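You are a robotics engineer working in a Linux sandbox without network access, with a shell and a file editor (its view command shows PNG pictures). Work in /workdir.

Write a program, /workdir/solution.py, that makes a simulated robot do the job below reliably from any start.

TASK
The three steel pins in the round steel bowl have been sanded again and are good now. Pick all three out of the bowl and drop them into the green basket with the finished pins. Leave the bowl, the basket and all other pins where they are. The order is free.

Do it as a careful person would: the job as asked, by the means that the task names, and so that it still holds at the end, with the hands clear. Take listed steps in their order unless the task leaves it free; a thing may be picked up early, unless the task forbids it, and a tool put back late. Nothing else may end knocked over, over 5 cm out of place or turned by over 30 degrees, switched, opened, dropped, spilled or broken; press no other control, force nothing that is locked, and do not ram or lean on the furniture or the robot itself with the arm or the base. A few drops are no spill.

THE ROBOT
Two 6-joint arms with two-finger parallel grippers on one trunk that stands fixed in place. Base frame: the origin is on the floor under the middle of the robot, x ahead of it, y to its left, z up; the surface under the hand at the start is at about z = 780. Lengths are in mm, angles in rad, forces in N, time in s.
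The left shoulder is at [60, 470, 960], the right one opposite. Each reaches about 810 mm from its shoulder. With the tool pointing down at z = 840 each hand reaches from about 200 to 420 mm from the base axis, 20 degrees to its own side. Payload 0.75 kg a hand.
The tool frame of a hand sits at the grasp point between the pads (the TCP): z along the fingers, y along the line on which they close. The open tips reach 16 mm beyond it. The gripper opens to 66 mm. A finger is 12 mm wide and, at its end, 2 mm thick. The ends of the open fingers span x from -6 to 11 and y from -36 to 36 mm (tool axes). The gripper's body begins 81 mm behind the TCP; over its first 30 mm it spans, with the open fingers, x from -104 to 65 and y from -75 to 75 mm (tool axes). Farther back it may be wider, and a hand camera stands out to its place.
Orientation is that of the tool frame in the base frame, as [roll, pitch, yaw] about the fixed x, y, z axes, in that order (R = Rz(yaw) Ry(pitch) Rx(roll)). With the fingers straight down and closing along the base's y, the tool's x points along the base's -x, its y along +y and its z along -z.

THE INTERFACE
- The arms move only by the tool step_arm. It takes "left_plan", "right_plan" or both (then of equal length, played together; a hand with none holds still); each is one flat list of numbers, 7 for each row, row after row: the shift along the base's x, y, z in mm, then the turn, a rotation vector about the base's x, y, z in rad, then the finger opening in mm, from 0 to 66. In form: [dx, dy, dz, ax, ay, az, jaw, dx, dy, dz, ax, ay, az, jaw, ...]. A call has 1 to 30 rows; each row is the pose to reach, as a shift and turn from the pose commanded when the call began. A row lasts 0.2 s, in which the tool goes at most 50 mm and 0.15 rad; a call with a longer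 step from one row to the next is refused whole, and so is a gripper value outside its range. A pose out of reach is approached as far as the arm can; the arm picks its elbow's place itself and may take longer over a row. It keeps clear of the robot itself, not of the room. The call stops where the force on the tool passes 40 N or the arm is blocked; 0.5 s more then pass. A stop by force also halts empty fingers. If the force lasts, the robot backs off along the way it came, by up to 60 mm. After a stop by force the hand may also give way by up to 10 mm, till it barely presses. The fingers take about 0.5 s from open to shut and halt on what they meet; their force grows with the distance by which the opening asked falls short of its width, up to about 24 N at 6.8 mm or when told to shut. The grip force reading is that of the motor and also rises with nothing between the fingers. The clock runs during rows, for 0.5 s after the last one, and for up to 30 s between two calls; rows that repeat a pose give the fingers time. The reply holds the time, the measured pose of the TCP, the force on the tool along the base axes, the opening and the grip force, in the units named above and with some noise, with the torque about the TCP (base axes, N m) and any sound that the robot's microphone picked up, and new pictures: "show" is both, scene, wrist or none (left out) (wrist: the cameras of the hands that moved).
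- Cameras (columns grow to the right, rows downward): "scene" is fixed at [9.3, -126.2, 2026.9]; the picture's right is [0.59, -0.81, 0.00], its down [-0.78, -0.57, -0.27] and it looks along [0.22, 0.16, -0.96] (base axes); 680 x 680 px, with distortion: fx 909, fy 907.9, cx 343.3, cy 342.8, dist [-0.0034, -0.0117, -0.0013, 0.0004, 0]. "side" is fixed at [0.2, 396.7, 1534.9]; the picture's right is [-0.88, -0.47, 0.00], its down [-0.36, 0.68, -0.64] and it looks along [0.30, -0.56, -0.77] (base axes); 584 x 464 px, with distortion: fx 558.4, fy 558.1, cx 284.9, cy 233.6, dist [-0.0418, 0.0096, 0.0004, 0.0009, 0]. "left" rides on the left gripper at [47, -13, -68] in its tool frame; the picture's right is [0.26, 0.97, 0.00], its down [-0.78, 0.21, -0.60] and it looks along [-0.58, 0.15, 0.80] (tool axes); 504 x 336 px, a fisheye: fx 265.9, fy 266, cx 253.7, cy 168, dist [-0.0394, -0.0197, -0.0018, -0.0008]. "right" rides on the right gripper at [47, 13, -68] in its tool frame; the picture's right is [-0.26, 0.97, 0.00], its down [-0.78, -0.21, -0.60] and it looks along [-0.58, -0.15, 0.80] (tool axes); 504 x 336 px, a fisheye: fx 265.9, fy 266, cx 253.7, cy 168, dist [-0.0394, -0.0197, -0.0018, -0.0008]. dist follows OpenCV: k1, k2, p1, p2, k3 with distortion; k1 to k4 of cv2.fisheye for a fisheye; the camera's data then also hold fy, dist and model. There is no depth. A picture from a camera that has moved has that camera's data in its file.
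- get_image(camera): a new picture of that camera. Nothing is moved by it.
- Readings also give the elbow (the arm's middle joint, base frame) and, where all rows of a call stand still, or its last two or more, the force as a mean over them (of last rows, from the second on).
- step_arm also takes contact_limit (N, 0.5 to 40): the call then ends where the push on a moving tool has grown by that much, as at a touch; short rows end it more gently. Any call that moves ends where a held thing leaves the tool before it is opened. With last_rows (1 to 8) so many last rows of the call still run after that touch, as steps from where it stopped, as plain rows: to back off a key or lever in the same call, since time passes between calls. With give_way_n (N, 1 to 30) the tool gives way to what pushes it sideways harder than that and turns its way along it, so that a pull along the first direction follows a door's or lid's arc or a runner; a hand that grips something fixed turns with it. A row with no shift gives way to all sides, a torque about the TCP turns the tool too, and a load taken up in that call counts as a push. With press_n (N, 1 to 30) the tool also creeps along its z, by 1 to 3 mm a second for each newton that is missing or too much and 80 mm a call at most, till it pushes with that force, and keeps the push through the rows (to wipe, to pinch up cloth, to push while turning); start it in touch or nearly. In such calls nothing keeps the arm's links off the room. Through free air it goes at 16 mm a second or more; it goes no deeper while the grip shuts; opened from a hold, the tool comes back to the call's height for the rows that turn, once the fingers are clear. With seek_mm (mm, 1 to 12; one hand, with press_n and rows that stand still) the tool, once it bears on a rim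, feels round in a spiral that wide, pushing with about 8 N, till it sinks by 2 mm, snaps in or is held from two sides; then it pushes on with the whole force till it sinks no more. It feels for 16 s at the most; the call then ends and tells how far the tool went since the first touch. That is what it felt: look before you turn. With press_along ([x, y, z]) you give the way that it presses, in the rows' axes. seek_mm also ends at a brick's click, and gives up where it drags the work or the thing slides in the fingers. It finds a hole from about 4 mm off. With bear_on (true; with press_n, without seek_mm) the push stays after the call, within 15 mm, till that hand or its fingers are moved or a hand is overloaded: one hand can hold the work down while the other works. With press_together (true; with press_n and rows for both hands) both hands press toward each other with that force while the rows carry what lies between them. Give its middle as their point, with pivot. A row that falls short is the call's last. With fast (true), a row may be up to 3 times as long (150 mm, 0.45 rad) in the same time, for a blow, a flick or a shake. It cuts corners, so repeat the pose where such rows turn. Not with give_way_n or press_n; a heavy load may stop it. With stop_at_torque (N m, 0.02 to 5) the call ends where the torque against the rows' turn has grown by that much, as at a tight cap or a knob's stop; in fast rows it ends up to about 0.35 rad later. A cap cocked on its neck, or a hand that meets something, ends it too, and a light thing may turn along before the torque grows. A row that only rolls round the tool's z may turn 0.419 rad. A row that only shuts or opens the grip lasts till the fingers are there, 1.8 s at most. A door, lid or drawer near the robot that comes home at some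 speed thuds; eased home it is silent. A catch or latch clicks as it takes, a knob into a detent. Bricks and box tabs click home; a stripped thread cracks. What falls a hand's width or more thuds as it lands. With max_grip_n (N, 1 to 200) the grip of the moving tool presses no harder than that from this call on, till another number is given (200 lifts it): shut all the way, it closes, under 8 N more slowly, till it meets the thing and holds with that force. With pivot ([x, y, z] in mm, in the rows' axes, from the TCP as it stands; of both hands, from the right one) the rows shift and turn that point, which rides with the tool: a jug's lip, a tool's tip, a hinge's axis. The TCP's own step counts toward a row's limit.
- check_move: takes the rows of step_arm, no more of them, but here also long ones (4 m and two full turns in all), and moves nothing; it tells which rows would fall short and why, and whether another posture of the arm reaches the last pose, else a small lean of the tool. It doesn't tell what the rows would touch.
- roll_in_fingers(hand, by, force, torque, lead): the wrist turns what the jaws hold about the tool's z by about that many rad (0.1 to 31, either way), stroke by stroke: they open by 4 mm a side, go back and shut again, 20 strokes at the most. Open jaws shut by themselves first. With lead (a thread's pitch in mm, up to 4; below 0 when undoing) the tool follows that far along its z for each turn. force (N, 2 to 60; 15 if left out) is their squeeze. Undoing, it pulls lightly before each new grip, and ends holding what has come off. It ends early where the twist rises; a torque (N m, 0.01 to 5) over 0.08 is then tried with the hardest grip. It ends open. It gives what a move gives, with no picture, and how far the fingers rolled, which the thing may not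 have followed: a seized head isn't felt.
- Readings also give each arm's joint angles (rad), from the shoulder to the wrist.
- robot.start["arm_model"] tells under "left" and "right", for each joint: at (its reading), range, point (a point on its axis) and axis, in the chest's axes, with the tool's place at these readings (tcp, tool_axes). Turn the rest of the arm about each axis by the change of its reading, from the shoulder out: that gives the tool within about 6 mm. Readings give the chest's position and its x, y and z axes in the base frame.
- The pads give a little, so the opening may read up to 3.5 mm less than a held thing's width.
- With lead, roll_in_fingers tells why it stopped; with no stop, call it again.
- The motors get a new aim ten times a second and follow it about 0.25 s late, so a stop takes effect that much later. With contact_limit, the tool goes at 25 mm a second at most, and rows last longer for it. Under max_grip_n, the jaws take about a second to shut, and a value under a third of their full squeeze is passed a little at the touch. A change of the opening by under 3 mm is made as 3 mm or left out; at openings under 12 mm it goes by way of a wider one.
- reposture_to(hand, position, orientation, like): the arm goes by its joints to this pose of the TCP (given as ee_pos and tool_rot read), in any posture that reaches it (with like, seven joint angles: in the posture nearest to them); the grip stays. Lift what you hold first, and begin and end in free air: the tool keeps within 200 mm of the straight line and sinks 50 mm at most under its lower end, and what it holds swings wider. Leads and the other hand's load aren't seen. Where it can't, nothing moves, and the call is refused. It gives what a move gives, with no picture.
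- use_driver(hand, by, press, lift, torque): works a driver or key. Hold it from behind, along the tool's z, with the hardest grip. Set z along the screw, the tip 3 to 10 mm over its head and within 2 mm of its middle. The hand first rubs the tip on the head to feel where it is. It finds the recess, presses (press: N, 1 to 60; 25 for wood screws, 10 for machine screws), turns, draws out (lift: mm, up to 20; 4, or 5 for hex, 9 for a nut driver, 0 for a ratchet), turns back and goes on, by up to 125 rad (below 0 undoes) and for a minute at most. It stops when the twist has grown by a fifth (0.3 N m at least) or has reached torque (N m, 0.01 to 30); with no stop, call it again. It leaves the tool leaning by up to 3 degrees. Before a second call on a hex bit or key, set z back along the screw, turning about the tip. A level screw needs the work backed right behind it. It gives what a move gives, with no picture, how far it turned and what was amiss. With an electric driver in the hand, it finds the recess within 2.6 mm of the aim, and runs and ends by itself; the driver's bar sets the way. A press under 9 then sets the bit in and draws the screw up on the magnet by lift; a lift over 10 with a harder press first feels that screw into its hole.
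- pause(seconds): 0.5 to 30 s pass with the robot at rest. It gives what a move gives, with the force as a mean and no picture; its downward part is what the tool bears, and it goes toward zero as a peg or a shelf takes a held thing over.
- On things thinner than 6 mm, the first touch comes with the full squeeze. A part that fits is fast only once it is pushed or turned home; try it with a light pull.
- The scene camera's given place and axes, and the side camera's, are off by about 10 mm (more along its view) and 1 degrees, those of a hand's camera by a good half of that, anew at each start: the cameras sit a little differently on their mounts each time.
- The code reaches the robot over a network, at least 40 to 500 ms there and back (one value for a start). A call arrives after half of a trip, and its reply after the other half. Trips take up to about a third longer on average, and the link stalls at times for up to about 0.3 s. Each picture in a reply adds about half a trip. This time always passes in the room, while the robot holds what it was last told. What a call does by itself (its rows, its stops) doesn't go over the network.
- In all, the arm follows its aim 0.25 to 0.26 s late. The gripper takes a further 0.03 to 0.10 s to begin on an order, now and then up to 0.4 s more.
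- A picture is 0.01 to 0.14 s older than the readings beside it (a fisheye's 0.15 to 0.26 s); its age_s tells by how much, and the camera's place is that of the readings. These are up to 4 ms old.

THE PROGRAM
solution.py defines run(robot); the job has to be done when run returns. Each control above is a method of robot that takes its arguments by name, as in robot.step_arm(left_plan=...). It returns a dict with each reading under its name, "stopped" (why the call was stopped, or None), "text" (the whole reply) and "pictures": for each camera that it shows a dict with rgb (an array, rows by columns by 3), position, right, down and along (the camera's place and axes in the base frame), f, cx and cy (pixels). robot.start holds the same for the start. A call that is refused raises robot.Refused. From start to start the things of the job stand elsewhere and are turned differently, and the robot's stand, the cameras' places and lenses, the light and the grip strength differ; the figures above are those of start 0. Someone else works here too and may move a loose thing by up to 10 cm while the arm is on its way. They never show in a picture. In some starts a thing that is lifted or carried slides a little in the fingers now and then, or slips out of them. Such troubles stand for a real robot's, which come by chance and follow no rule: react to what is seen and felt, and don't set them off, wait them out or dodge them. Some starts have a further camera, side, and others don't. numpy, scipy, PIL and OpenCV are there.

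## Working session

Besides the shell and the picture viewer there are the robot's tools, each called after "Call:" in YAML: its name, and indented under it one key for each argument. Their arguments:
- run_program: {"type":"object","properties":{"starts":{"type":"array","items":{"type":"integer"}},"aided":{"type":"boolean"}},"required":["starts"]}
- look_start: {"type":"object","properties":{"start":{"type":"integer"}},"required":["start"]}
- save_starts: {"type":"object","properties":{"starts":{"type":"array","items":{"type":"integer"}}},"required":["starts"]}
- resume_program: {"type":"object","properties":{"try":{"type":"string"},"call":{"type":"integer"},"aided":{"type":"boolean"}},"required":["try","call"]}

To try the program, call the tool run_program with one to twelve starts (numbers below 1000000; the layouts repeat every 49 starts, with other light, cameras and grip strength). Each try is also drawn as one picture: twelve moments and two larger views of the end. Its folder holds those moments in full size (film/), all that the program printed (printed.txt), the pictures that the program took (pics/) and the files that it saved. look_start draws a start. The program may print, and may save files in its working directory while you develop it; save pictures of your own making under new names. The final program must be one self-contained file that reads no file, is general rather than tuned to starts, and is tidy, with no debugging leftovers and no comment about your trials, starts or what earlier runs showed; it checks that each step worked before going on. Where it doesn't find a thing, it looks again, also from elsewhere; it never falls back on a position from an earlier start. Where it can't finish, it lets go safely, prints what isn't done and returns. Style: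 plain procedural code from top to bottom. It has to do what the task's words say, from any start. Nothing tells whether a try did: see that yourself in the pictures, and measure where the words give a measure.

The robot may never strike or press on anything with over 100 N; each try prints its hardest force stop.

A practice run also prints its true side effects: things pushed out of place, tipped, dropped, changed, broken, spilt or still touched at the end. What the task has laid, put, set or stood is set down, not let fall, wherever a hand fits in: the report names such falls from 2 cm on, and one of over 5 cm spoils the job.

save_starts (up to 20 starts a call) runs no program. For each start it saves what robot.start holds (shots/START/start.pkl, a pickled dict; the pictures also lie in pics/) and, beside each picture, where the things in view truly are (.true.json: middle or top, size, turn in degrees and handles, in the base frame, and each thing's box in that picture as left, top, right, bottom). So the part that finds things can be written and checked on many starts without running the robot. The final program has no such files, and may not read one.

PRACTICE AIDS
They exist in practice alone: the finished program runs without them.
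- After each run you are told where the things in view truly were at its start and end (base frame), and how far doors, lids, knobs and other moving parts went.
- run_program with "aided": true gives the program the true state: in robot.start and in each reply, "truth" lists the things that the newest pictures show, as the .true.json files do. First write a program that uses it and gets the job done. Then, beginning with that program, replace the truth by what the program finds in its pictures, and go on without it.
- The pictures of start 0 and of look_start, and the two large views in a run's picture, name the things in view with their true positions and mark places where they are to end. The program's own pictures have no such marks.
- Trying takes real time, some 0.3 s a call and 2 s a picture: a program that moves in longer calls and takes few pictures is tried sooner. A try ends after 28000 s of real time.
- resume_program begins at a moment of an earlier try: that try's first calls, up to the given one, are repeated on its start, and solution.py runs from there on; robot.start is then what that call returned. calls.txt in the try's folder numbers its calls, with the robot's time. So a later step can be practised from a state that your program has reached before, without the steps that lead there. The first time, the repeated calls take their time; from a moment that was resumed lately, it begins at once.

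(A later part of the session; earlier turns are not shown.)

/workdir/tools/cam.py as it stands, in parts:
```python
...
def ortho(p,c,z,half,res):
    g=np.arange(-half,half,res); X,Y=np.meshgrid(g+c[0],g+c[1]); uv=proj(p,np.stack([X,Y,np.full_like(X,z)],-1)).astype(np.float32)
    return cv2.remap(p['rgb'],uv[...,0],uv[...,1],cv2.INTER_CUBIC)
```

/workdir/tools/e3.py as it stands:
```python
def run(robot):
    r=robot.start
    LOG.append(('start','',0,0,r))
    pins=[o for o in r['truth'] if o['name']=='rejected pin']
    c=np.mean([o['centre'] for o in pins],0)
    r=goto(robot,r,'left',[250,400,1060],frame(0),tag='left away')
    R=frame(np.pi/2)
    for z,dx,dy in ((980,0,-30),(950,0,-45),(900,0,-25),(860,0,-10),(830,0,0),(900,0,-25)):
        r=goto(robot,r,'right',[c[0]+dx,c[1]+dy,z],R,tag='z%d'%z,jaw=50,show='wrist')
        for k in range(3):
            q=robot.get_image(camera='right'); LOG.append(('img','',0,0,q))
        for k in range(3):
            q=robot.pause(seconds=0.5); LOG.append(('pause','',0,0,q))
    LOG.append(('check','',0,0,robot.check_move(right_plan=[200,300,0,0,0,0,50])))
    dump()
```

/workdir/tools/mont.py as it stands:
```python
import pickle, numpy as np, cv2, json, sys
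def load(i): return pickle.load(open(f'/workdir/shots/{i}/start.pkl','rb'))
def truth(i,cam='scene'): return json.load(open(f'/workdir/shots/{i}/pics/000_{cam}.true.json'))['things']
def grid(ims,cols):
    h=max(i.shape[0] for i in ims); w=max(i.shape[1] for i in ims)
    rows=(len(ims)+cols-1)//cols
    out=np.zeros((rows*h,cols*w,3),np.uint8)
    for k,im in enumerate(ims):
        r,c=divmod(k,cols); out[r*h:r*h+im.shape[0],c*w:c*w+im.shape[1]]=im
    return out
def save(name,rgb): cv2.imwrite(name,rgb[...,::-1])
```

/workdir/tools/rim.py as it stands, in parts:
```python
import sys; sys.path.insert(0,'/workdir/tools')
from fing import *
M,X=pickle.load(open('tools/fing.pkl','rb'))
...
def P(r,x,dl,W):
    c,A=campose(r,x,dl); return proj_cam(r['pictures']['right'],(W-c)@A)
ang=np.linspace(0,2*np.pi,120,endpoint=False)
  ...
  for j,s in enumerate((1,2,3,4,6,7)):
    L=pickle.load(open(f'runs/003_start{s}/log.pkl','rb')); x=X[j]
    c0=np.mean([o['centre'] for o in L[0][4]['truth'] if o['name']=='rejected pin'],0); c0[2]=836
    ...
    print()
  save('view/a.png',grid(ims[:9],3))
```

```bash
cd /workdir; cat > tools/kin.py <<'E'
import numpy as np
from scipy.spatial.transform import Rotation as Rot
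USED=[0,1,3,4,5,6]
def fk(m,q):
    R=np.eye(3); t=np.zeros(3); ax=[];pt=[]
    for j,a in zip(USED,q):
        w=np.array(m['axis'][j]); w=w/np.linalg.norm(w); p=np.array(m['point'][j]); ax.append(R@w); pt.append(R@p+t)
        Q=Rot.from_rotvec(w*(a-m['at'][j])).as_matrix(); t=t+R@(p-Q@p); R=R@Q
    P=R@m['tcp']+t; ax=np.array(ax)
    J=np.r_[np.cross(ax,P-np.array(pt)).T,ax.T]
    return P+[0,0,960],R@np.array(m['tool_axes']).T,J
def ik(m,p,R,q):
    q=np.array(q,float)
    for _ in range(20):
        P,Q,J=fk(m,q); e=np.r_[p-P,Rot.from_matrix(R@Q.T).as_rotvec()]; q+=np.linalg.solve(J,e)
    return q
E
python3 - <<'E'
import sys,glob; sys.path.insert(0,'tools')
from mont import *; from kin import *
np.set_printoptions(suppress=True,linewidth=200)
for name,st in (('002_start0',0),('003_start3',3),('003_start4',4),('004_start1',1)):
    s=load(st); m=s['arm_model']['right']; L=pickle.load(open(f'runs/{name}/log.pkl','rb'))
    p=np.array(s['right_ee_pos']); R=Rot.from_euler('xyz',s['right_tool_rot']).as_matrix(); qp=np.array(s['right_joint angles'])[USED]; qc0=qp
    print(name)
    for k,(tag,h,d,w,r) in enumerate(L):
        if h!='right': continue
        p=p+d; R=Rot.from_rotvec(w).as_matrix()@R
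        qr=np.array(r['right_joint angles'])[USED]
        qc=ik(m,p,R,qr); qm=ik(m,np.array(r['right_ee_pos']),Rot.from_euler('xyz',r['right_tool_rot']).as_matrix(),qr)
        if (tag[0] not in 'sj' ) or (tag[0]=='s' and k%3==0): print('%6s'%tag,'dcmd',((qc-qc0)*1000).round(0),'dq',((qm-qp)*1000).round(0),'cmd-q',((qc-qm)*1000).round(1),'ik-read',np.abs(qm-qr).max().round(4))
        qp=qm; qc0=qc
print(fk(m,qm)[2].round(1))
E
```

```text
002_start0
 above dcmd [  290.   311.   -14.    -1.  -305. -1279.] dq [  282.   306.    -5.    13.  -294. -1284.] cmd-q [  8.5   5.2  -9.8 -14.6 -11.2   4.9] ik-read 0.0014
   880 dcmd [   8.   87.  110.  -15. -212.    8.] dq [   7.   79.  104.   -5. -212.   -6.] cmd-q [ 10.   12.8  -3.6 -24.7 -10.8  18.4] ik-read 0.0021
   840 dcmd [   2.   74.   47.  -10. -107.   13.] dq [   2.   67.   56.   -8. -111.    6.] cmd-q [  9.1  19.9 -12.6 -27.1  -6.7  25.9] ik-read 0.0008
   820 dcmd [ -1.  43.   7.  -2. -48.   6.] dq [ -0.  45.  14.  -4. -50.   5.] cmd-q [  8.3  17.8 -19.1 -24.7  -4.5  26.7] ik-read 0.0024
    s0 dcmd [-2.  1. -3.  0.  1. -2.] dq [-1.  2. -2.  2.  1. -2.] cmd-q [  4.7  17.4 -22.1 -25.3  -4.   23.4] ik-read 0.0011
    s0 dcmd [-2.  2. -3.  0.  1. -2.] dq [-0.  4. -7. -1.  5.  1.] cmd-q [  4.8  14.1 -17.4 -23.2  -4.4  20.2] ik-read 0.0022
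    s0 dcmd [ 2. -2.  3. -0. -1.  2.] dq [0. 0. 0. 0. 0. 0.] cmd-q [  9.1   7.   -7.3 -23.2  -7.4  24.5] ik-read 0.0022
    s0 dcmd [ 2. -1.  3. -0. -1.  2.] dq [ 3.  0.  1.  0. -1.  3.] cmd-q [ 10.6   2.   -0.2 -23.3  -9.4  28.1] ik-read 0.002
    s0 dcmd [ 2. -1.  3. -0. -1.  2.] dq [ 2. -0.  3. -1. -1.  3.] cmd-q [ 10.3  -2.9  -3.7 -22.3 -11.1  27.2] ik-read 0.0014
    s0 dcmd [-2.  1. -3.  0.  1. -2.] dq [ 0.  0.  0.  0. -0.  0.] cmd-q [  9.6  -4.4  -6.7 -24.7  -9.   27.9] ik-read 0.0019
    s0 dcmd [-2.  1. -3.  0.  1. -2.] dq [-3. -0. -1. -0. -0. -0.] cmd-q [  6.7   0.2 -13.6 -24.3  -5.6  22.7] ik-read 0.0008
    s1 dcmd [ 1.  2. -4.  0.  2.  1.] dq [ 0.  0. -1.  0.  1.  0.] cmd-q [ 10.4   6.8 -13.6 -23.3  -4.3  25.8] ik-read 0.0007
    s1 dcmd [ 1.  2. -4.  0.  2.  1.] dq [ 1.  2. -3.  0.  1.  1.] cmd-q [ 12.   11.3 -14.9 -23.2  -3.8  29.3] ik-read 0.0016
    s1 dcmd [-1. -2.  4. -0. -2. -1.] dq [-0.  0.  0. -0. -0.  0.] cmd-q [  7.9   4.1  -2.1 -23.3  -9.5  25.4] ik-read 0.0009
    s1 dcmd [-1. -2.  4. -0. -2. -1.] dq [-2. -0.  6.  0. -1.  0.] cmd-q [  5.5  -2.3  -0.7 -23.7 -13.2  21.2] ik-read 0.0013
    s1 dcmd [-1. -2.  4. -0. -2. -1.] dq [-0. -1.  4. -0. -4. -0.] cmd-q [  7.   -9.5   0.6 -24.3 -13.6  23.1] ik-read 0.0008
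    s1 dcmd [ 1.  2. -4.  0.  2.  1.] dq [-1. -1.  2.  1. -2. -1.] cmd-q [  9.5  -6.3 -11.3 -24.1  -8.6  25.4] ik-read 0.0017
    s2 dcmd [ 0. -2. -1.  0.  3. -0.] dq [ 2. -0. -0.  0.  1.  2.] cmd-q [ 10.1  -3.7 -18.4 -24.   -4.   27.8] ik-read 0.001
    s2 dcmd [ 0. -2. -1.  0.  3. -0.] dq [-0. -1.  0.  1.  2. -1.] cmd-q [ 10.   -9.  -17.7 -23.8   0.6  27.4] ik-read 0.0015
    s2 dcmd [-0.  2.  1. -0. -3.  0.] dq [ 1. -0. -0. -2. -1.  2.] cmd-q [  8.7 -10.4 -12.3 -21.5  -4.5  24.7] ik-read 0.0021
    s2 dcmd [-0.  2.  1. -0. -3.  0.] dq [-0.  1. -1. -0. -1.  0.] cmd-q [  8.8  -4.8  -8.9 -22.7 -10.5  25.7] ik-read 0.0014
    s2 dcmd [-0.  2.  1. -0. -3.  0.] dq [ 1.  0. -0. -3. -4.  2.] cmd-q [  8.7   0.8  -5.9 -21.6 -13.5  25.2] ik-read 0.0021
    s2 dcmd [-0.  2.  1. -0. -2.  0.] dq [ 1.  1. -2. -1.  0.  2.] cmd-q [  8.7   5.6  -3.2 -22.1 -15.2  25.7] ik-read 0.0019
    s2 dcmd [ 0. -2. -1.  0.  3. -0.] dq [-0. -0.  0. -0. -0. -0.] cmd-q [  8.5  -0.   -6.4 -22.   -6.3  25.3] ik-read 0.0021
    up dcmd [   0. -102.  -55.    3.  158.   -5.] dq [ -1. -76. -51.   2. 153.  -4.] cmd-q [  9.8 -28.5 -12.  -22.1   0.7  25.3] ik-read 0.0012
003_start3
  z960 dcmd [  -9. -401.  806.  -18. -419.   -5.] dq [  -7. -386.  821.  -13. -420.  -11.] cmd-q [  6.8 -33.9  17.4 -24.1 -26.3  10.4] ik-read 0.0017
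  z900 dcmd [  14.   73.   62.   -8. -163.   18.] dq [   4.   32.   61.   -3. -157.    3.] cmd-q [ 16.7   7.1  18.6 -28.6 -32.5  25. ] ik-read 0.0017
  z860 dcmd [ 26. 140. -25.  -3. -79.  29.] dq [ 29. 138.  -1.  -4. -89.  32.] cmd-q [ 13.5   9.2  -6.  -27.5 -22.4  22.2] ik-read 0.0009
  z835 dcmd [  8.  63. -41.   1. -35.   7.] dq [ 10.  63. -39.  -3. -34.   6.] cmd-q [ 11.5   9.   -7.9 -23.9 -23.7  23.2] ik-read 0.0016
  z820 dcmd [ -2.  24.  10.   4. -38.   1.] dq [  1.  21.  -1.   3. -38.   1.] cmd-q [  9.2  12.7   3.4 -23.1 -24.   23.1] ik-read 0.0006
    up dcmd [  -2. -113.  -75.    4.  202.   -6.] dq [ -1. -74. -59.   3. 189.  -2.] cmd-q [  7.6 -26.2 -12.1 -22.2 -11.3  18.4] ik-read 0.001
003_start4
  z960 dcmd [ -44. -252.  495.  -14. -246.  -40.] dq [ -42. -224.  480.   -4. -234.  -42.] cmd-q [  4.8 -18.9   2.3 -24.2 -10.7   8.9] ik-read 0.001
  z900 dcmd [  22.   83.   80.  -12. -187.   29.] dq [  18.   46.   84.  -17. -188.   19.] cmd-q [  9.1  18.4  -1.7 -19.1  -9.4  18.4] ik-read 0.0007
  z860 dcmd [ 28. 142.  -9.   7. -98.  30.] dq [ 28. 144.   3.   3. -97.  29.] cmd-q [  9.4  16.8 -14.  -15.  -10.1  19.6] ik-read 0.0025
  z835 dcmd [ 16.  65. -19.   4. -61.  17.] dq [ 18.  63.  -8.   1. -72.  16.] cmd-q [  8.   19.3 -24.8 -12.5   0.6  20.2] ik-read 0.0018
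  z820 dcmd [ -1.  33.   1.   3. -32.   0.] dq [  1.  36.  -2.  11. -30.   2.] cmd-q [  6.2  16.7 -21.9 -20.1  -1.5  18.4] ik-read 0.0017
    up dcmd [  -2. -146.  -82.   -4.  226.   -8.] dq [  -2. -107.  -92.   -7.  229.    2.] cmd-q [  6.8 -21.9 -12.2 -17.3  -4.5   8.4] ik-read 0.0022
004_start1
  z980 dcmd [ -143.   201.    44.    -2.  -261. -1713.] dq [ -151.   195.    45.    21.  -233. -1719.] cmd-q [  7.7   5.9  -1.2 -22.4 -27.4   5.8] ik-read 0.0014
  z950 dcmd [ -10.  -20.  141.  -24. -140.   -8.] dq [ -11.    6.  135.  -20. -142.  -11.] cmd-q [  8.9 -19.9   5.6 -25.7 -24.9   8.6] ik-read 0.0015
  z900 dcmd [  27.   71.   18.   -5. -105.   28.] dq [  23.   44.   14.   -4. -101.   18.] cmd-q [ 12.4   7.2   9.8 -26.6 -28.1  18.5] ik-read 0.0008
  z860 dcmd [ 21. 120. -19.   0. -73.  27.] dq [ 23. 121.  -1.  -1. -81.  25.] cmd-q [ 10.9   6.1  -8.3 -25.6 -19.7  20.3] ik-read 0.002
  z830 dcmd [ 10.  66. -33.   1. -44.  13.] dq [ 14.  62. -28.  -3. -39.  15.] cmd-q [  7.1  10.1 -13.3 -21.8 -25.1  17.8] ik-read 0.002
  z900 dcmd [ -33. -155.   32.    7.  116.  -36.] dq [ -34. -109.   11.    5.  106.  -34.] cmd-q [  8.6 -35.6   7.7 -20.  -15.1  16.2] ik-read 0.0007
[[-393.8  -47.  -179.5 -150.9 -121.8    0. ]
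 [ 303.3  -61.  -233.2  116.1 -158.2   -0. ]
 [   0.  -497.1 -281.8   -0.1    2.9   -0. ]
 [   0.    -0.8   -0.8    0.6   -0.8   -0. ]
 [   0.     0.6    0.6    0.8    0.6   -0. ]
 [   1.     0.     0.    -0.3   -0.    -1. ]]
```

```bash
cd /workdir; python3 - <<'E'
import sys,glob; sys.path.insert(0,'tools')
from mont import *; from cam import *
ims=[]
for i in (2,6):
    s=load(i); b=[o for o in truth(i) if o['name']=='green basket'][0]; p=s['pictures']['scene']
    for z in (852,784):
        im=ortho(p,b['centre'],z,210,0.6); Mx=cv2.getRotationMatrix2D((350,350),b['yaw'],1); im=cv2.warpAffine(im,Mx,(700,700))
        for k in range(-200,201,50):
            u=int(350+k/0.6); cv2.line(im,(u,0),(u,12),(255,255,0),1); cv2.line(im,(0,u),(12,u),(255,255,0),1); cv2.putText(im,str(k),(u-10,25),0,0.35,(255,255,0)); cv2.putText(im,str(k),(14,u+3),0,0.35,(255,255,0))
        ims.append(im[:,:620])
save('view/a.png',grid(ims[:2]+ims[3:],3))
def tilt(D,z,L=585):
    for t in range(0,80):
        a=np.radians(t)
        if np.hypot(D-200*np.sin(a),z-960+200*np.cos(a))<=L: return t
    return 99
for i in range(20):
    T=truth(i); b=[o for o in T if o['name']=='green basket'][0]; c=np.mean([o['centre'] for o in T if o['name']=='rejected pin'],0)
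    a=np.radians(b['yaw']); R=np.array([[np.cos(a),-np.sin(a)],[np.sin(a),np.cos(a)]])
    P=np.array([[x,y] for x in np.linspace(-55,55,5) for y in np.linspace(-115,115,9)])@R.T+b['centre'][:2]
    Dr=np.linalg.norm(P-[60,-470],axis=1).min(); Dl=np.linalg.norm(P-[60,470],axis=1).min(); Bl=np.linalg.norm(c[:2]-[60,470])+10
    print(i,c[:2].round(),b['centre'][:2],b['yaw'],'| right drop D %.0f tilt %d | left pick D %.0f tilt %d, left drop D %.0f'%(Dr,tilt(Dr,815),Bl,tilt(Bl,800),Dl))
E
```

```text
0 [ 310. -105.] [371.0, 129.0] 87.0 | right drop D 583 tilt 1 | left pick D 637 tilt 16, left drop D 344
1 [360. -55.] [479.0, 239.0] 4.0 | right drop D 698 tilt 35 | left pick D 614 tilt 9, left drop D 376
2 [360. -55.] [552.0, 164.0] -90.0 | right drop D 691 tilt 33 | left pick D 614 tilt 9, left drop D 453
3 [310. -55.] [508.0, 218.0] -85.0 | right drop D 709 tilt 39 | left pick D 591 tilt 3, left drop D 389
4 [ 310. -155.] [420.0, 71.0] -94.0 | right drop D 550 tilt 0 | left pick D 683 tilt 30, left drop D 418
5 [ 310. -105.] [462.0, 121.0] 90.0 | right drop D 608 tilt 8 | left pick D 637 tilt 16, left drop D 411
6 [ 310. -155.] [481.0, 90.0] 77.0 | right drop D 609 tilt 8 | left pick D 683 tilt 30, left drop D 440
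7 [ 360. -105.] [408.0, 231.0] -98.0 | right drop D 700 tilt 36 | left pick D 658 tilt 22, left drop D 295
8 [ 310. -105.] [393.0, 179.0] 92.0 | right drop D 630 tilt 14 | left pick D 637 tilt 16, left drop D 323
9 [ 360. -105.] [527.0, 161.0] 91.0 | right drop D 674 tilt 27 | left pick D 658 tilt 22, left drop D 434
10 [ 360. -105.] [537.0, 125.0] 86.0 | right drop D 655 tilt 21 | left pick D 658 tilt 22, left drop D 462
11 [310. -55.] [504.0, 172.0] -97.0 | right drop D 683 tilt 30 | left pick D 591 tilt 3, left drop D 407
12 [ 310. -105.] [495.0, 142.0] 86.0 | right drop D 648 tilt 19 | left pick D 637 tilt 16, left drop D 419
13 [ 310. -155.] [480.0, 74.0] 93.0 | right drop D 573 tilt 0 | left pick D 683 tilt 30, left drop D 460
14 [310. -55.] [497.0, 191.0] 79.0 | right drop D 703 tilt 37 | left pick D 591 tilt 3, left drop D 391
15 [ 310. -105.] [407.0, 213.0] 3.0 | right drop D 639 tilt 17 | left pick D 637 tilt 16, left drop D 321
16 [ 360. -105.] [547.0, 135.0] -92.0 | right drop D 666 tilt 25 | left pick D 658 tilt 22, left drop D 465
17 [ 310. -155.] [407.0, 165.0] -3.0 | right drop D 596 tilt 4 | left pick D 683 tilt 30, left drop D 352
18 [ 310. -105.] [358.0, 193.0] 15.0 | right drop D 604 tilt 7 | left pick D 637 tilt 16, left drop D 281
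19 [310. -55.] [472.0, 169.0] 85.0 | right drop D 662 tilt 24 | left pick D 591 tilt 3, left drop D 384
```

View /workdir/view/a.png

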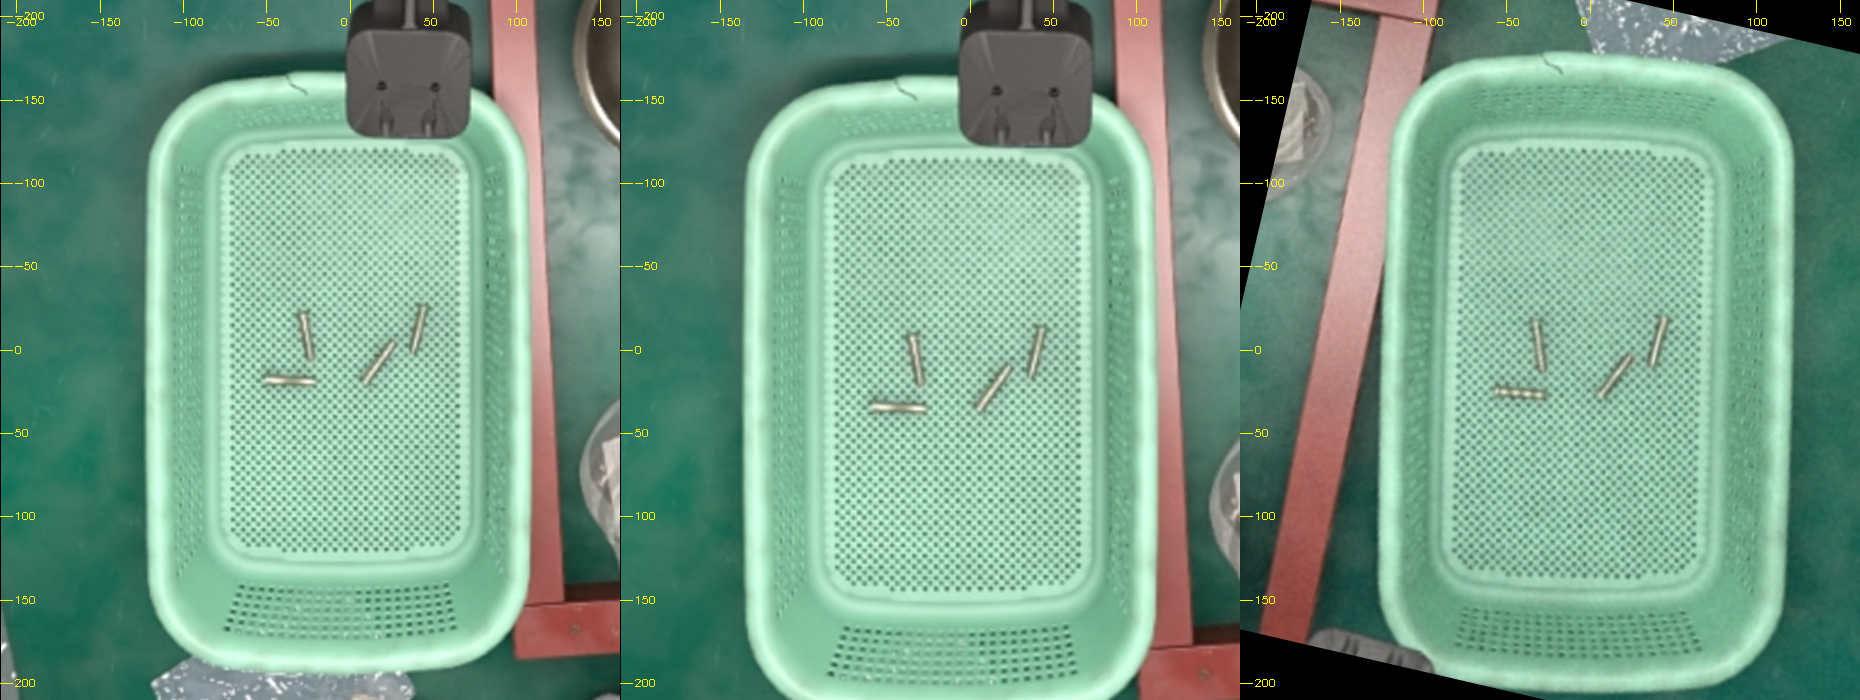

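```bash
cd /workdir; cat > tools/feat.py <<'E'
import sys; sys.path.insert(0,'/workdir/tools')
from rim import *
D={1:(-3.6,-.6,-.8),2:(-2.7,-2.2,-3),3:(1.1,-1,.9),4:(-1.8,-1.6,-2.8),6:(-1.2,-.1,-2),7:(-2.9,-4.4,-1.3)}
rows=[]
for j,s in enumerate((1,2,3,4,6,7)):
    L=pickle.load(open(f'runs/003_start{s}/log.pkl','rb')); x=X[j]
    c0=np.mean([o['centre'] for o in L[0][4]['truth'] if o['name']=='rejected pin'],0)
    for tag,h,d,w,r in L:
        if tag not in('z900','z835'): continue
        g=np.arange(-45,45,0.33); A,B=np.meshgrid(g+c0[0],g+c0[1]); uv=P(r,x,np.radians(D[s]),np.stack([A,B,A*0+787],-1)).astype(np.float32)
        im=cv2.remap(r['pictures']['right']['rgb'],uv[...,0],uv[...,1],cv2.INTER_CUBIC)
        f=np.log(cv2.GaussianBlur(im.astype(np.float32),(0,0),1.5)+15); a=f[...,0]-f[...,1]; b=f[...,1]-f[...,2]
        red=a-np.median(a)-0.5*(b-np.median(b))
        l=f[...,1]; bh=cv2.morphologyEx(l,cv2.MORPH_BLACKHAT,cv2.getStructuringElement(cv2.MORPH_ELLIPSE,(27,27)))
        g3=lambda v:np.repeat(np.clip(v,0,255).astype(np.uint8)[...,None],3,2)
        rows+=[im,g3(red*900+40),g3(bh*250)]
save('view/a.png',grid(rows,6))
E
python3 tools/feat.py
```

```text
(no output)
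```

View /workdir/view/a.png

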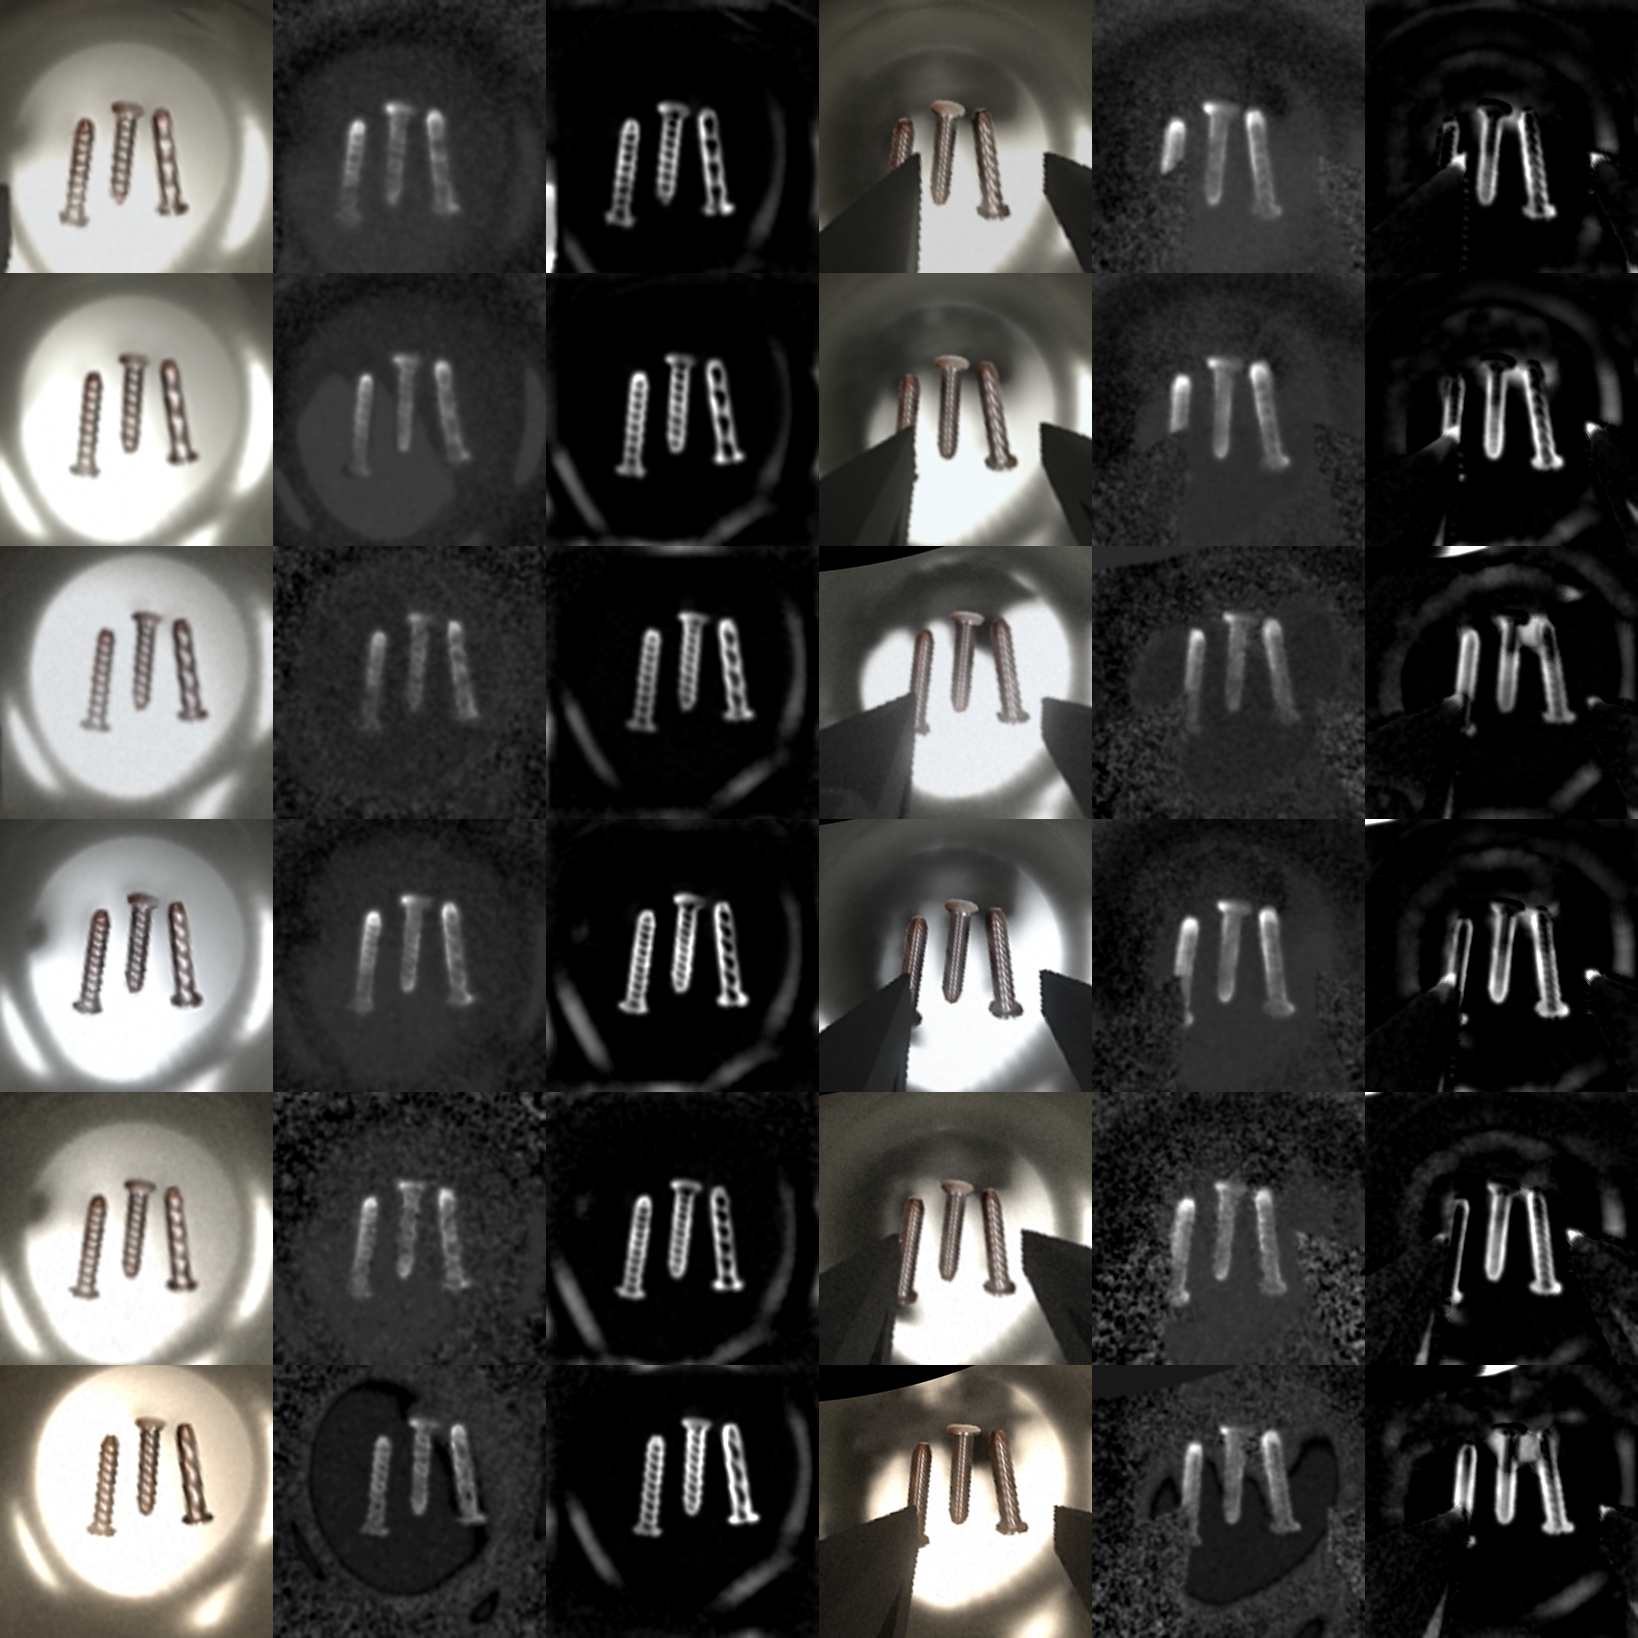

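```bash
cd /workdir; mkdir -p src; cat > src/a_head.py <<'E'
"""Pick the three pins out of the steel bowl and drop them into the green basket.

A fixed camera finds the bowl and the basket. The hand's camera is calibrated on
its own fingers and on the bowl's rim, and then guides the fingertips to each pin.
Lengths are in mm and angles in rad; places are in the base frame as the arm reads it.
"""
import cv2
import numpy as np
from scipy.ndimage import map_coordinates
from scipy.optimize import least_squares, minimize
from scipy.spatial.transform import Rotation

# The things of the job.
PIN_COUNT = 3
TABLE_Z = 780.0
BOWL_RADIUS = 79.0          # outer edge of the rim
BOWL_RIM_HEIGHT = 55.5      # that edge above the table
BOWL_DEPTH = 52.5           # from that edge down to the floor
BOWL_FLOOR_RADIUS = 37.0
BASKET_HALF = np.array([177.0, 114.0])
BASKET_CORNER = 60.0
BASKET_HEIGHT = 74.0
PIN_HALF_LENGTH = 16.0
PIN_AXIS_HEIGHT = 4.5

# The hand, in tool axes.
TIP = np.array([3.5, 0.0, 16.0])    # midway between the fingertips
FINGER_OUTLINE = np.array([[14.5, 15.1, -15.0], [8.4, 0.4, 16.7], [-1.4, -0.1, 15.5], [-11.1, 2.6, -10.9]])
WRIST_TO_TCP = 200.0
WRIST_REACH = 588.0                 # from the shoulder, with the elbow still a little bent
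UP = np.array([0.0, 0.0, 1.0])


# ---------------------------------------------------------------- geometry

def turn(vector):
    return Rotation.from_rotvec(vector).as_matrix()


def direction(angle):
    return np.array([np.cos(angle), np.sin(angle), 0.0])


def bearing(vector):
    return np.arctan2(vector[1], vector[0])


def flat_distance(a, b):
    return np.hypot(a[0] - b[0], a[1] - b[1])


def camera_view(picture):
    """A picture with its camera's axes as the columns of one matrix."""
    return dict(picture, position=np.array(picture["position"], float),
                axes=np.array([picture["right"], picture["down"], picture["along"]], float).T)


def project(view, points):
    """Pixels of the given points."""
    x, y, z = np.moveaxis((np.asarray(points, float) - view["position"]) @ view["axes"], -1, 0)
    k = view.get("dist", np.zeros(5))
    if view.get("model") == "fisheye":
        radius = np.hypot(x, y) + 1e-9
        angle = np.minimum(np.arctan2(radius, z), 1.4)
        scale = angle * np.polyval([k[3], k[2], k[1], k[0], 1.0], angle ** 2) / radius
        u, v = x * scale, y * scale
    else:
        x, y = x / np.maximum(z, 1.0), y / np.maximum(z, 1.0)
        r2 = np.minimum(x * x + y * y, 1.0)
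        scale = np.polyval([k[4], k[1], k[0], 1.0], r2)
        u = x * scale + 2 * k[2] * x * y + k[3] * (r2 + 2 * x * x)
        v = y * scale + 2 * k[3] * x * y + k[2] * (r2 + 2 * y * y)
    return np.stack([view["cx"] + view["f"] * u, view["cy"] + view.get("fy", view["f"]) * v], -1)


def sample(image, pixels):
    return map_coordinates(image, [pixels[..., 1], pixels[..., 0]], order=1, mode="nearest")


def in_picture(view, pixels):
    height, width = view["rgb"].shape[:2]
    return ((pixels > 2) & (pixels < [width - 3, height - 3])).all(-1)


def blur(image, sigma):
    return cv2.GaussianBlur(np.asarray(image, np.float32), (0, 0), sigma)


def square(half, step):
    """x and y of a square grid round the origin."""
    line = np.arange(-round(half / step), round(half / step) + 1) * float(step)
    return np.meshgrid(line, line)


def top_view(view, centre, half, step):
    """The picture redrawn on the level plane through centre: colours, places and what is in view."""
    x, y = square(half, step)
    places = np.stack([x, y, 0 * x], -1) + centre
    pixels = project(view, places).astype(np.float32)
    colours = cv2.remap(view["rgb"].astype(np.float32), pixels[..., 0], pixels[..., 1],
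                        cv2.INTER_LINEAR, borderMode=cv2.BORDER_REPLICATE)
    return colours, places, in_picture(view, pixels)


def mean_over(image, shape):
    """At each pixel, the mean of the image over the shape laid there."""
    kernel = (shape / shape.sum()).astype(np.float32)
    return cv2.filter2D(image.astype(np.float32), -1, kernel, borderType=cv2.BORDER_CONSTANT)


def peak(score):
    return np.unravel_index(np.argmax(score), score.shape)


E
cat > src/b_see.py <<'E'
# ---------------------------------------------------------------- finding things in pictures

def find_bowl(view, around, half):
    """Middle of the rim of a smooth, colourless disc of the bowl's size on coloured ground, or None."""
    step = 1.5
    colours, places, seen = top_view(view, around, half + BOWL_RADIUS, step)
    red, green, _ = np.moveaxis(blur(colours, 0.8), -1, 0)
    coloured = np.clip((np.abs(green - red) / (green + red + 20) - 0.08) / 0.1, 0, 1)
    light = np.log(green + 20)
    rough = np.clip(np.abs(light - blur(light, 2.0)) / 0.08, 0, 1)
    radius = np.hypot(*square(BOWL_RADIUS + 12, step))
    interior = mean_over(coloured + rough + 0.3 * ~seen, (radius > 45) & (radius < 66))
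    score = np.max([mean_over(coloured * seen, np.abs(radius - size - 3) < 2)
                    - mean_over(coloured, np.abs(radius - size + 3) < 2)
                    for size in BOWL_RADIUS + np.array([-4, -2, 0, 2, 4])], 0) - interior
    score[np.abs(places - around).max(-1) > half] = -1
    best = peak(score)
    return places[best] if score[best] > 0.2 else None


def rim_points(centre, radius=BOWL_RADIUS):
    angles = np.linspace(0, 2 * np.pi, 120, endpoint=False)
    return centre + radius * np.stack([np.cos(angles), np.sin(angles), 0 * angles], -1)


def rim_edges(view, centre, span):
    """Where steel meets colour within span of the expected rim: pixels, their normals, which hold."""
    colours = blur(view["rgb"], 0.8)
    tint = colours[..., 1] - colours[..., 0]
    pixels = np.stack([project(view, rim_points(centre, BOWL_RADIUS + offset))
                       for offset in np.linspace(-span, span, 57)], 1)
    normals = pixels[:, -1] - pixels[:, 0]
    normals /= np.linalg.norm(normals, axis=1, keepdims=True)
    inside, outside = [sample(tint, pixels + side * 1.5 * normals[:, None]) for side in (-1, 1)]
    strength = np.abs(outside - inside) * (np.abs(outside) > np.abs(inside))
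    best = strength.argmax(1)
    rows = np.arange(len(best))
    edges = pixels[rows, best]
    good = (best > 0) & (best < 56) & (strength[rows, best] > 12) & in_picture(view, edges)
    return edges, normals, good & ~behind_fingers(view, edges)


def rim_misfit(view, centre, found):
    edges, normals, good = found
    return ((project(view, rim_points(centre)) - edges) * normals).sum(1)[good]


def fit_rim(view, centre):
    """The rim's middle, with its height, fitted to its edge in the picture, or None."""
    for span in (7.0, 4.0, 2.5):
        found = rim_edges(view, centre, span)
        if found[2].sum() < 30:
            return None
        fit = least_squares(lambda middle: rim_misfit(view, middle, found), centre, loss="cauchy")
        centre = fit.x
    return centre if (np.abs(fit.fun) < 1.5).sum() >= 30 else None


def basket_inset(x, y):
    """How far points, given along and across the basket, lie inside the outer edge of its rim."""
    x, y = np.abs(x) - BASKET_HALF[0] + BASKET_CORNER, np.abs(y) - BASKET_HALF[1] + BASKET_CORNER
    return BASKET_CORNER - np.hypot(np.maximum(x, 0), np.maximum(y, 0)) - np.minimum(np.maximum(x, y), 0)


def find_basket(view, around, half):
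    """Middle of the rim and direction of the long side of the pale green basket, or None."""
    step = 3.0
    colours, places, seen = top_view(view, around, half + BASKET_HALF[0], step)
    red, green, blue = np.moveaxis(colours, -1, 0)
    greenish = seen & (green > 1.08 * red + 4) & (green > blue)
    if greenish.sum() < 1000:
        return None
    mat = np.percentile(green[greenish], 30)
    pale = greenish * np.clip((green / mat - 1.3) / 0.3, 0, 1) * np.clip((green / (blue + 1) - 1.02) / 0.06, 0, 1)
    hidden = ~seen | ((np.ptp(colours, axis=-1) < 0.2 * green) & (green < 1.5 * mat))
    evidence = np.where(hidden, 0, 2 * pale - 1)
    x, y = square(BASKET_HALF[0] + 45, step)
    candidates = []
    for angle in np.radians(np.arange(0, 180, 6)):
        inset = basket_inset(x * np.cos(angle) + y * np.sin(angle), y * np.cos(angle) - x * np.sin(angle))
        score = mean_over(evidence, (inset > 0) & (inset < 30)) - mean_over(np.maximum(evidence, 0), (inset < 0) & (inset > -25))
        candidates.append((score.max(), *places[peak(score)][:2], angle))
    inset = basket_inset(x, y)
    band = np.abs(inset) < 9
    weight = np.clip(inset[band] / 3, -1, 1)
    smooth = blur(evidence, 0.7)

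    def mismatch(pose):
        middle, angle, scale = pose[:2], pose[2] / 150, 1 + pose[3] / 150
        points = middle + scale * (x[band, None] * direction(angle)[:2] + y[band, None] * direction(angle + np.pi / 2)[:2])
        return 1e-3 * pose[3] ** 2 - np.mean(weight * sample(smooth, (points - places[0, 0, :2]) / step)) / np.abs(weight).mean()

    _, middle_x, middle_y, angle = max(candidates)
    first = np.array([middle_x, middle_y, 150 * angle, 0])
    fit = minimize(mismatch, first, method="Nelder-Mead",
                   options={"initial_simplex": first + 4 * np.eye(5, 4), "xatol": 0.2, "fatol": 1e-3})
    if -fit.fun < 0.3:
        return None
    return {"centre": np.array([fit.x[0], fit.x[1], around[2]]), "angle": fit.x[2] / 150, "match": -fit.fun}


def finger_outline(opening):
    """Points along the outline of both fingers, a point just ahead of each, and the finger's side."""
    corners = FINGER_OUTLINE
    runs = [(corners[0], corners[1], np.linspace(0.04, 0.96, 14)), (corners[1], corners[2], np.linspace(0.15, 0.85, 5)),
            (corners[2], corners[3], np.linspace(0.04, 0.96, 14))]
    points, ahead = [np.vstack([(a + (b - a) * (share[:, None] + lead) + [0, opening / 2, 0]) * [1, side, 1]
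                                for side in (-1, 1) for a, b, share in runs]) for lead in (0.0, 0.01)]
    return points, ahead, np.repeat([-1, 1], len(points) // 2)


def behind_fingers(view, pixels):
    """Which of the pixels show a finger of the hand that carries the camera."""
    hidden = np.zeros(view["rgb"].shape[:2], np.uint8)
    for outline in view.get("fingers", []):
        corners = project(view, outline)
        base = [corners[-1] + 4 * (corners[-1] - corners[-2]), corners[0] + 4 * (corners[0] - corners[1])]
        cv2.fillPoly(hidden, [np.vstack([corners, base]).round().astype(np.int32)], 1)
    return sample(cv2.dilate(hidden, np.ones((5, 5), np.uint8)).astype(np.float32), pixels) > 0.5


def fit_mount(shots, position, axes):
    """The hand camera's true place and axes in the tool frame, from the dark fingers' outlines, or None."""
    def mounted(shot, change):
        return dict(shot["picture"], position=position + change[:3], axes=turn(change[3:]) @ axes)

    def outline_pixels(shot, change):
        points, ahead, side = finger_outline(shot["opening"])
        pixels = project(mounted(shot, change), points)
        along = project(mounted(shot, change), ahead) - pixels
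        along /= np.linalg.norm(along, axis=1, keepdims=True)
        return pixels, np.stack([-along[:, 1], along[:, 0]], -1) * side[:, None]

    def misfit(change):
        parts = [((outline_pixels(shot, change)[0] - edges) * normals).sum(1)[good]
                 for shot, (edges, normals, good) in zip(shots, found)]
        return np.concatenate(parts + [change[:3] / 10, change[3:] / 0.015])

    lights = [blur(shot["picture"]["rgb"].max(2), 0.8) for shot in shots]
    line = np.arange(-21.0, 21.1, 1.5)
    shifts = np.stack(np.meshgrid(line, line, line[::2]), -1).reshape(-1, 3)
    contrast = 0
    for shot, light in zip(shots, lights):
        normals = outline_pixels(shot, np.zeros(6))[1][::2]
        pixels = project(mounted(shot, np.zeros(6)), finger_outline(shot["opening"])[0][::2] - shifts[:, None])
        ratio = (sample(light, pixels + 3.5 * normals) + 12) / (sample(light, pixels - 3.5 * normals) + 12)
        contrast = contrast + np.clip(np.log(ratio), -0.3, 0.6).mean(1)
    change = np.r_[shifts[contrast.argmax()], 0, 0, 0]
    for span in (6.0, 4.0, 2.5):
        found = []
        for shot, light in zip(shots, lights):
            pixels, normals = outline_pixels(shot, change)
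            across = pixels[:, None] + np.linspace(-span, span, 41)[:, None] * normals[:, None]
            inner = sample(light, across - 3 * normals[:, None])
            rise = sample(light, across + normals[:, None]) - sample(light, across - normals[:, None])
            rise *= inner < np.percentile(inner[:, 0], 80) + 15
            best = rise.argmax(1)
            rows = np.arange(len(best))
            found.append((across[rows, best], normals, (best > 0) & (best < 40) & (rise[rows, best] > 12)))
        fit = least_squares(misfit, change, loss="cauchy", f_scale=0.5, x_scale="jac")
        change = fit.x
    if (np.abs(fit.fun) < 1.0).sum() < 30 * len(shots):
        return None
    return position + change[:3], turn(change[3:]) @ axes


def pin_likeness(colours):
    """0 to 1 for each pixel of a top view: the pins are redder than the steel round them, and ribbed."""
    red, green, blue = np.moveaxis(np.log(blur(colours, 1.0) + 25), -1, 0)
    redness = red - green - 0.5 * (green - blue)
    ground = cv2.medianBlur(np.clip(128 + 400 * redness, 0, 255).astype(np.uint8), 71) / 400 - 0.32
    light = np.log(colours[..., 1] + 25)
    ribs = blur(np.abs(blur(light, 0.7) - blur(light, 2.0)), 1.5)
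    return np.clip((redness - ground - 0.008) / 0.035, 0, 1) * np.clip(ribs / 0.02, 0.3, 1)


def find_pins(view, around, reach):
    """The pins that lie within reach of a point at the height of their axes, clearest first."""
    step = 0.5
    colours, places, seen = top_view(view, around, reach + 22, step)
    seen &= ~behind_fingers(view, project(view, places))
    likeness = (pin_likeness(colours) * seen).astype(np.float32)
    x, y = square(22, step)

    def stencil(angle):
        along = np.abs(x * np.cos(angle) + y * np.sin(angle)) - PIN_HALF_LENGTH
        across = np.abs(y * np.cos(angle) - x * np.sin(angle))
        body = np.clip(2.8 - across, 0, 1) * np.clip(-along, 0, 1)
        flanks = np.clip(1.5 - np.abs(across - 4.7), 0, 1) * (along < -4)
        ends = np.clip(1.5 - np.abs(along - 2), 0, 1) * (across < 2.5)
        return body / body.sum() - 0.5 * flanks / flanks.sum() - 0.15 * ends / ends.sum()

    def mismatch(pose):
        patch = cv2.getRectSubPix(likeness, x.shape, (float(pose[0]), float(pose[1])))
        return -np.sum(patch * stencil(pose[2] / 20))

    angles = np.radians(np.arange(0, 180, 6))
    stencils = [stencil(angle).astype(np.float32) for angle in angles]
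    pins = []
    while len(pins) < PIN_COUNT + 2:
        scores = np.array([cv2.filter2D(likeness, -1, kernel, borderType=cv2.BORDER_CONSTANT) for kernel in stencils])
        scores[:, np.linalg.norm(places - around, axis=-1) > reach] = 0
        index, row, column = peak(scores)
        if scores[index, row, column] < 0.25:
            break
        first = np.array([column, row, 20 * angles[index]])
        fit = minimize(mismatch, first, method="Nelder-Mead",
                       options={"initial_simplex": first + np.eye(4, 3), "xatol": 0.1, "fatol": 1e-3})
        centre, angle = places[0, 0] + step * np.r_[fit.x[:2], 0], fit.x[2] / 20
        pins.append({"centre": centre, "angle": angle, "match": -fit.fun})
        likeness[distance_to_pin(places, pins[-1]) < 3.5] = 0
    return pins


def distance_to_pin(points, pin):
    """Level distance from points to the pin's axis."""
    offset = (points - pin["centre"]) * [1, 1, 0]
    along = np.clip(offset @ direction(pin["angle"]), -PIN_HALF_LENGTH + 1, PIN_HALF_LENGTH - 1)
    return np.linalg.norm(offset - along[..., None] * direction(pin["angle"]), axis=-1)


E
cat src/a_head.py src/b_see.py > tools/see.py
python3 - <<'E'
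import sys,time; sys.path.insert(0,'tools')
from mont import load,truth
from see import *
for i in range(20):
    s=load(i); T=truth(i); b=[o for o in T if o['name']=='green basket'][0]; c=np.mean([o['centre'] for o in T if o['name']=='rejected pin'],0)
    out=str(i)
    for cam in ('scene','side'):
        v=camera_view(s['pictures'][cam]); t=time.time()
        w=find_bowl(v,np.array([400,0,835.5]),350); w2=None if w is None else fit_rim(v,w)
        k=find_basket(v,np.array([450,100,852.]),350)
        out+=' | '+cam+' bowl %s fit %s'%(None if w is None else (w-c)[:2].round(), None if w2 is None else (w2-c-[0,0,47.5]).round())
        out+=' bask '+('None' if k is None else '%s %.0f m%.2f'%((k['centre']-b['centre'])[:2].round(),(np.degrees(k['angle'])-b['yaw'])%180-90,k['match']))
    print(out,'%.1fs'%(time.time()-t))
E
```

```text
0 | scene bowl None fit None bask [-12.  -4.] -0 m0.67 | side bowl [  9. -14.] fit [  7. -11.   5.] bask None 0.6s
1 | scene bowl None fit None bask [ 18. -19.] 1 m0.70 | side bowl [-4.  2.] fit [-4.  2.  3.] bask [-7.  2.] 1 m0.82 0.6s
2 | scene bowl [13.  5.] fit [12.  6.  8.] bask [15.  8.] 0 m0.77 | side bowl [-11.  -7.] fit [-9. -7.  3.] bask [-12.  -4.] 0 m0.85 0.6s
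3 | scene bowl [-16.  23.] fit [-18.  22.  -4.] bask [-15.  18.] -0 m0.59 | side bowl [ 6. 10.] fit [ 8. 12.  1.] bask [14. 16.] 0 m0.39 0.6s
4 | scene bowl [8. 2.] fit [  0.   3. -23.] bask [ 7. -6.] -1 m0.60 | side bowl [21. -9.] fit [ -1. -19.  20.] bask [23. -7.] 0 m0.77 0.6s
5 | scene bowl [-12.   1.] fit [-4.  9. 27.] bask [-7.  8.] 0 m0.49 | side bowl [18. 15.] fit [16. 14. -0.] bask [15. 15.] 0 m0.84 0.6s
6 | scene bowl [-6. -9.] fit [-3. -7. 11.] bask [-8. -4.] 1 m0.81 | side bowl None fit None bask [-3.  3.] 1 m0.83 0.6s
7 | scene bowl [6. 1.] fit [5. 2. 1.] bask [4. 2.] -0 m0.57 | side bowl [26.  9.] fit [ 18.  -3. -19.] bask [25.  4.] -1 m0.78 0.6s
8 | scene bowl [-2.  3.] fit [-2.  2. -1.] bask None | side bowl [ 0. -2.] fit [ 1. -2. -2.] bask [ 0. -4.] -1 m0.56 0.6s
9 | scene bowl [12. 13.] fit [12. 14.  3.] bask [ 8. 17.] 1 m0.60 | side bowl [-2. -0.] fit [ 2. -3.  6.] bask [-4.  3.] 0 m0.84 0.6s
10 | scene bowl [-24. -20.] fit [-23. -16.  14.] bask [-20. -21.] -0 m0.72 | side bowl [6. 3.] fit [9. 7. 3.] bask [7. 4.] 0 m0.61 0.6s
11 | scene bowl [14. -5.] fit [16. -4.  9.] bask [15. -3.] 1 m0.84 | side bowl [-12.  -1.] fit [-7.  2.  9.] bask [-13.   0.] 0 m0.79 0.6s
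12 | scene bowl [12.  6.] fit [12.  5.  1.] bask [14.  5.] -0 m0.56 | side bowl [ 9. 10.] fit [-2.  0. 14.] bask [16. 22.] 1 m0.60 0.6s
13 | scene bowl [-2. -9.] fit [ -3. -13.  -8.] bask [ -4. -12.] -0 m0.76 | side bowl [10.  9.] fit [ 6.  6. -4.] bask [11.  7.] -0 m0.81 0.6s
14 | scene bowl [8. 7.] fit [10.  8. 14.] bask [ 8. 11.] -0 m0.70 | side bowl [-2. -2.] fit [-1. -2. -0.] bask [-1. -3.] -0 m0.50 0.6s
15 | scene bowl [9. 3.] fit [  6.   1. -12.] bask [ 4. -0.] 0 m0.72 | side bowl [ 8. -6.] fit [  7. -11.  -4.] bask [ 2. -4.] 1 m0.76 0.6s
16 | scene bowl [-10.  -5.] fit [-9. -5.  3.] bask [ -6. -10.] -1 m0.59 | side bowl [ -4. -14.] fit [ 2. -8.  7.] bask [ 2. -6.] 1 m0.45 0.6s
17 | scene bowl None fit None bask [  1. -16.] -1 m0.65 | side bowl None fit None bask [-1. -7.] 1 m0.57 0.6s
18 | scene bowl [-4.  3.] fit [-6.  3.  0.] bask [-7.  4.] 0 m0.58 | side bowl [  3. -17.] fit [11. -6. 10.] bask [  3. -12.] 0 m0.67 0.6s
19 | scene bowl [-6. 11.] fit [-4. 10.  1.] bask [-1.  9.] -0 m0.54 | side bowl [-12.   5.] fit [-12.   3.   3.] bask [-10.   4.] -0 m0.59 0.6s
```

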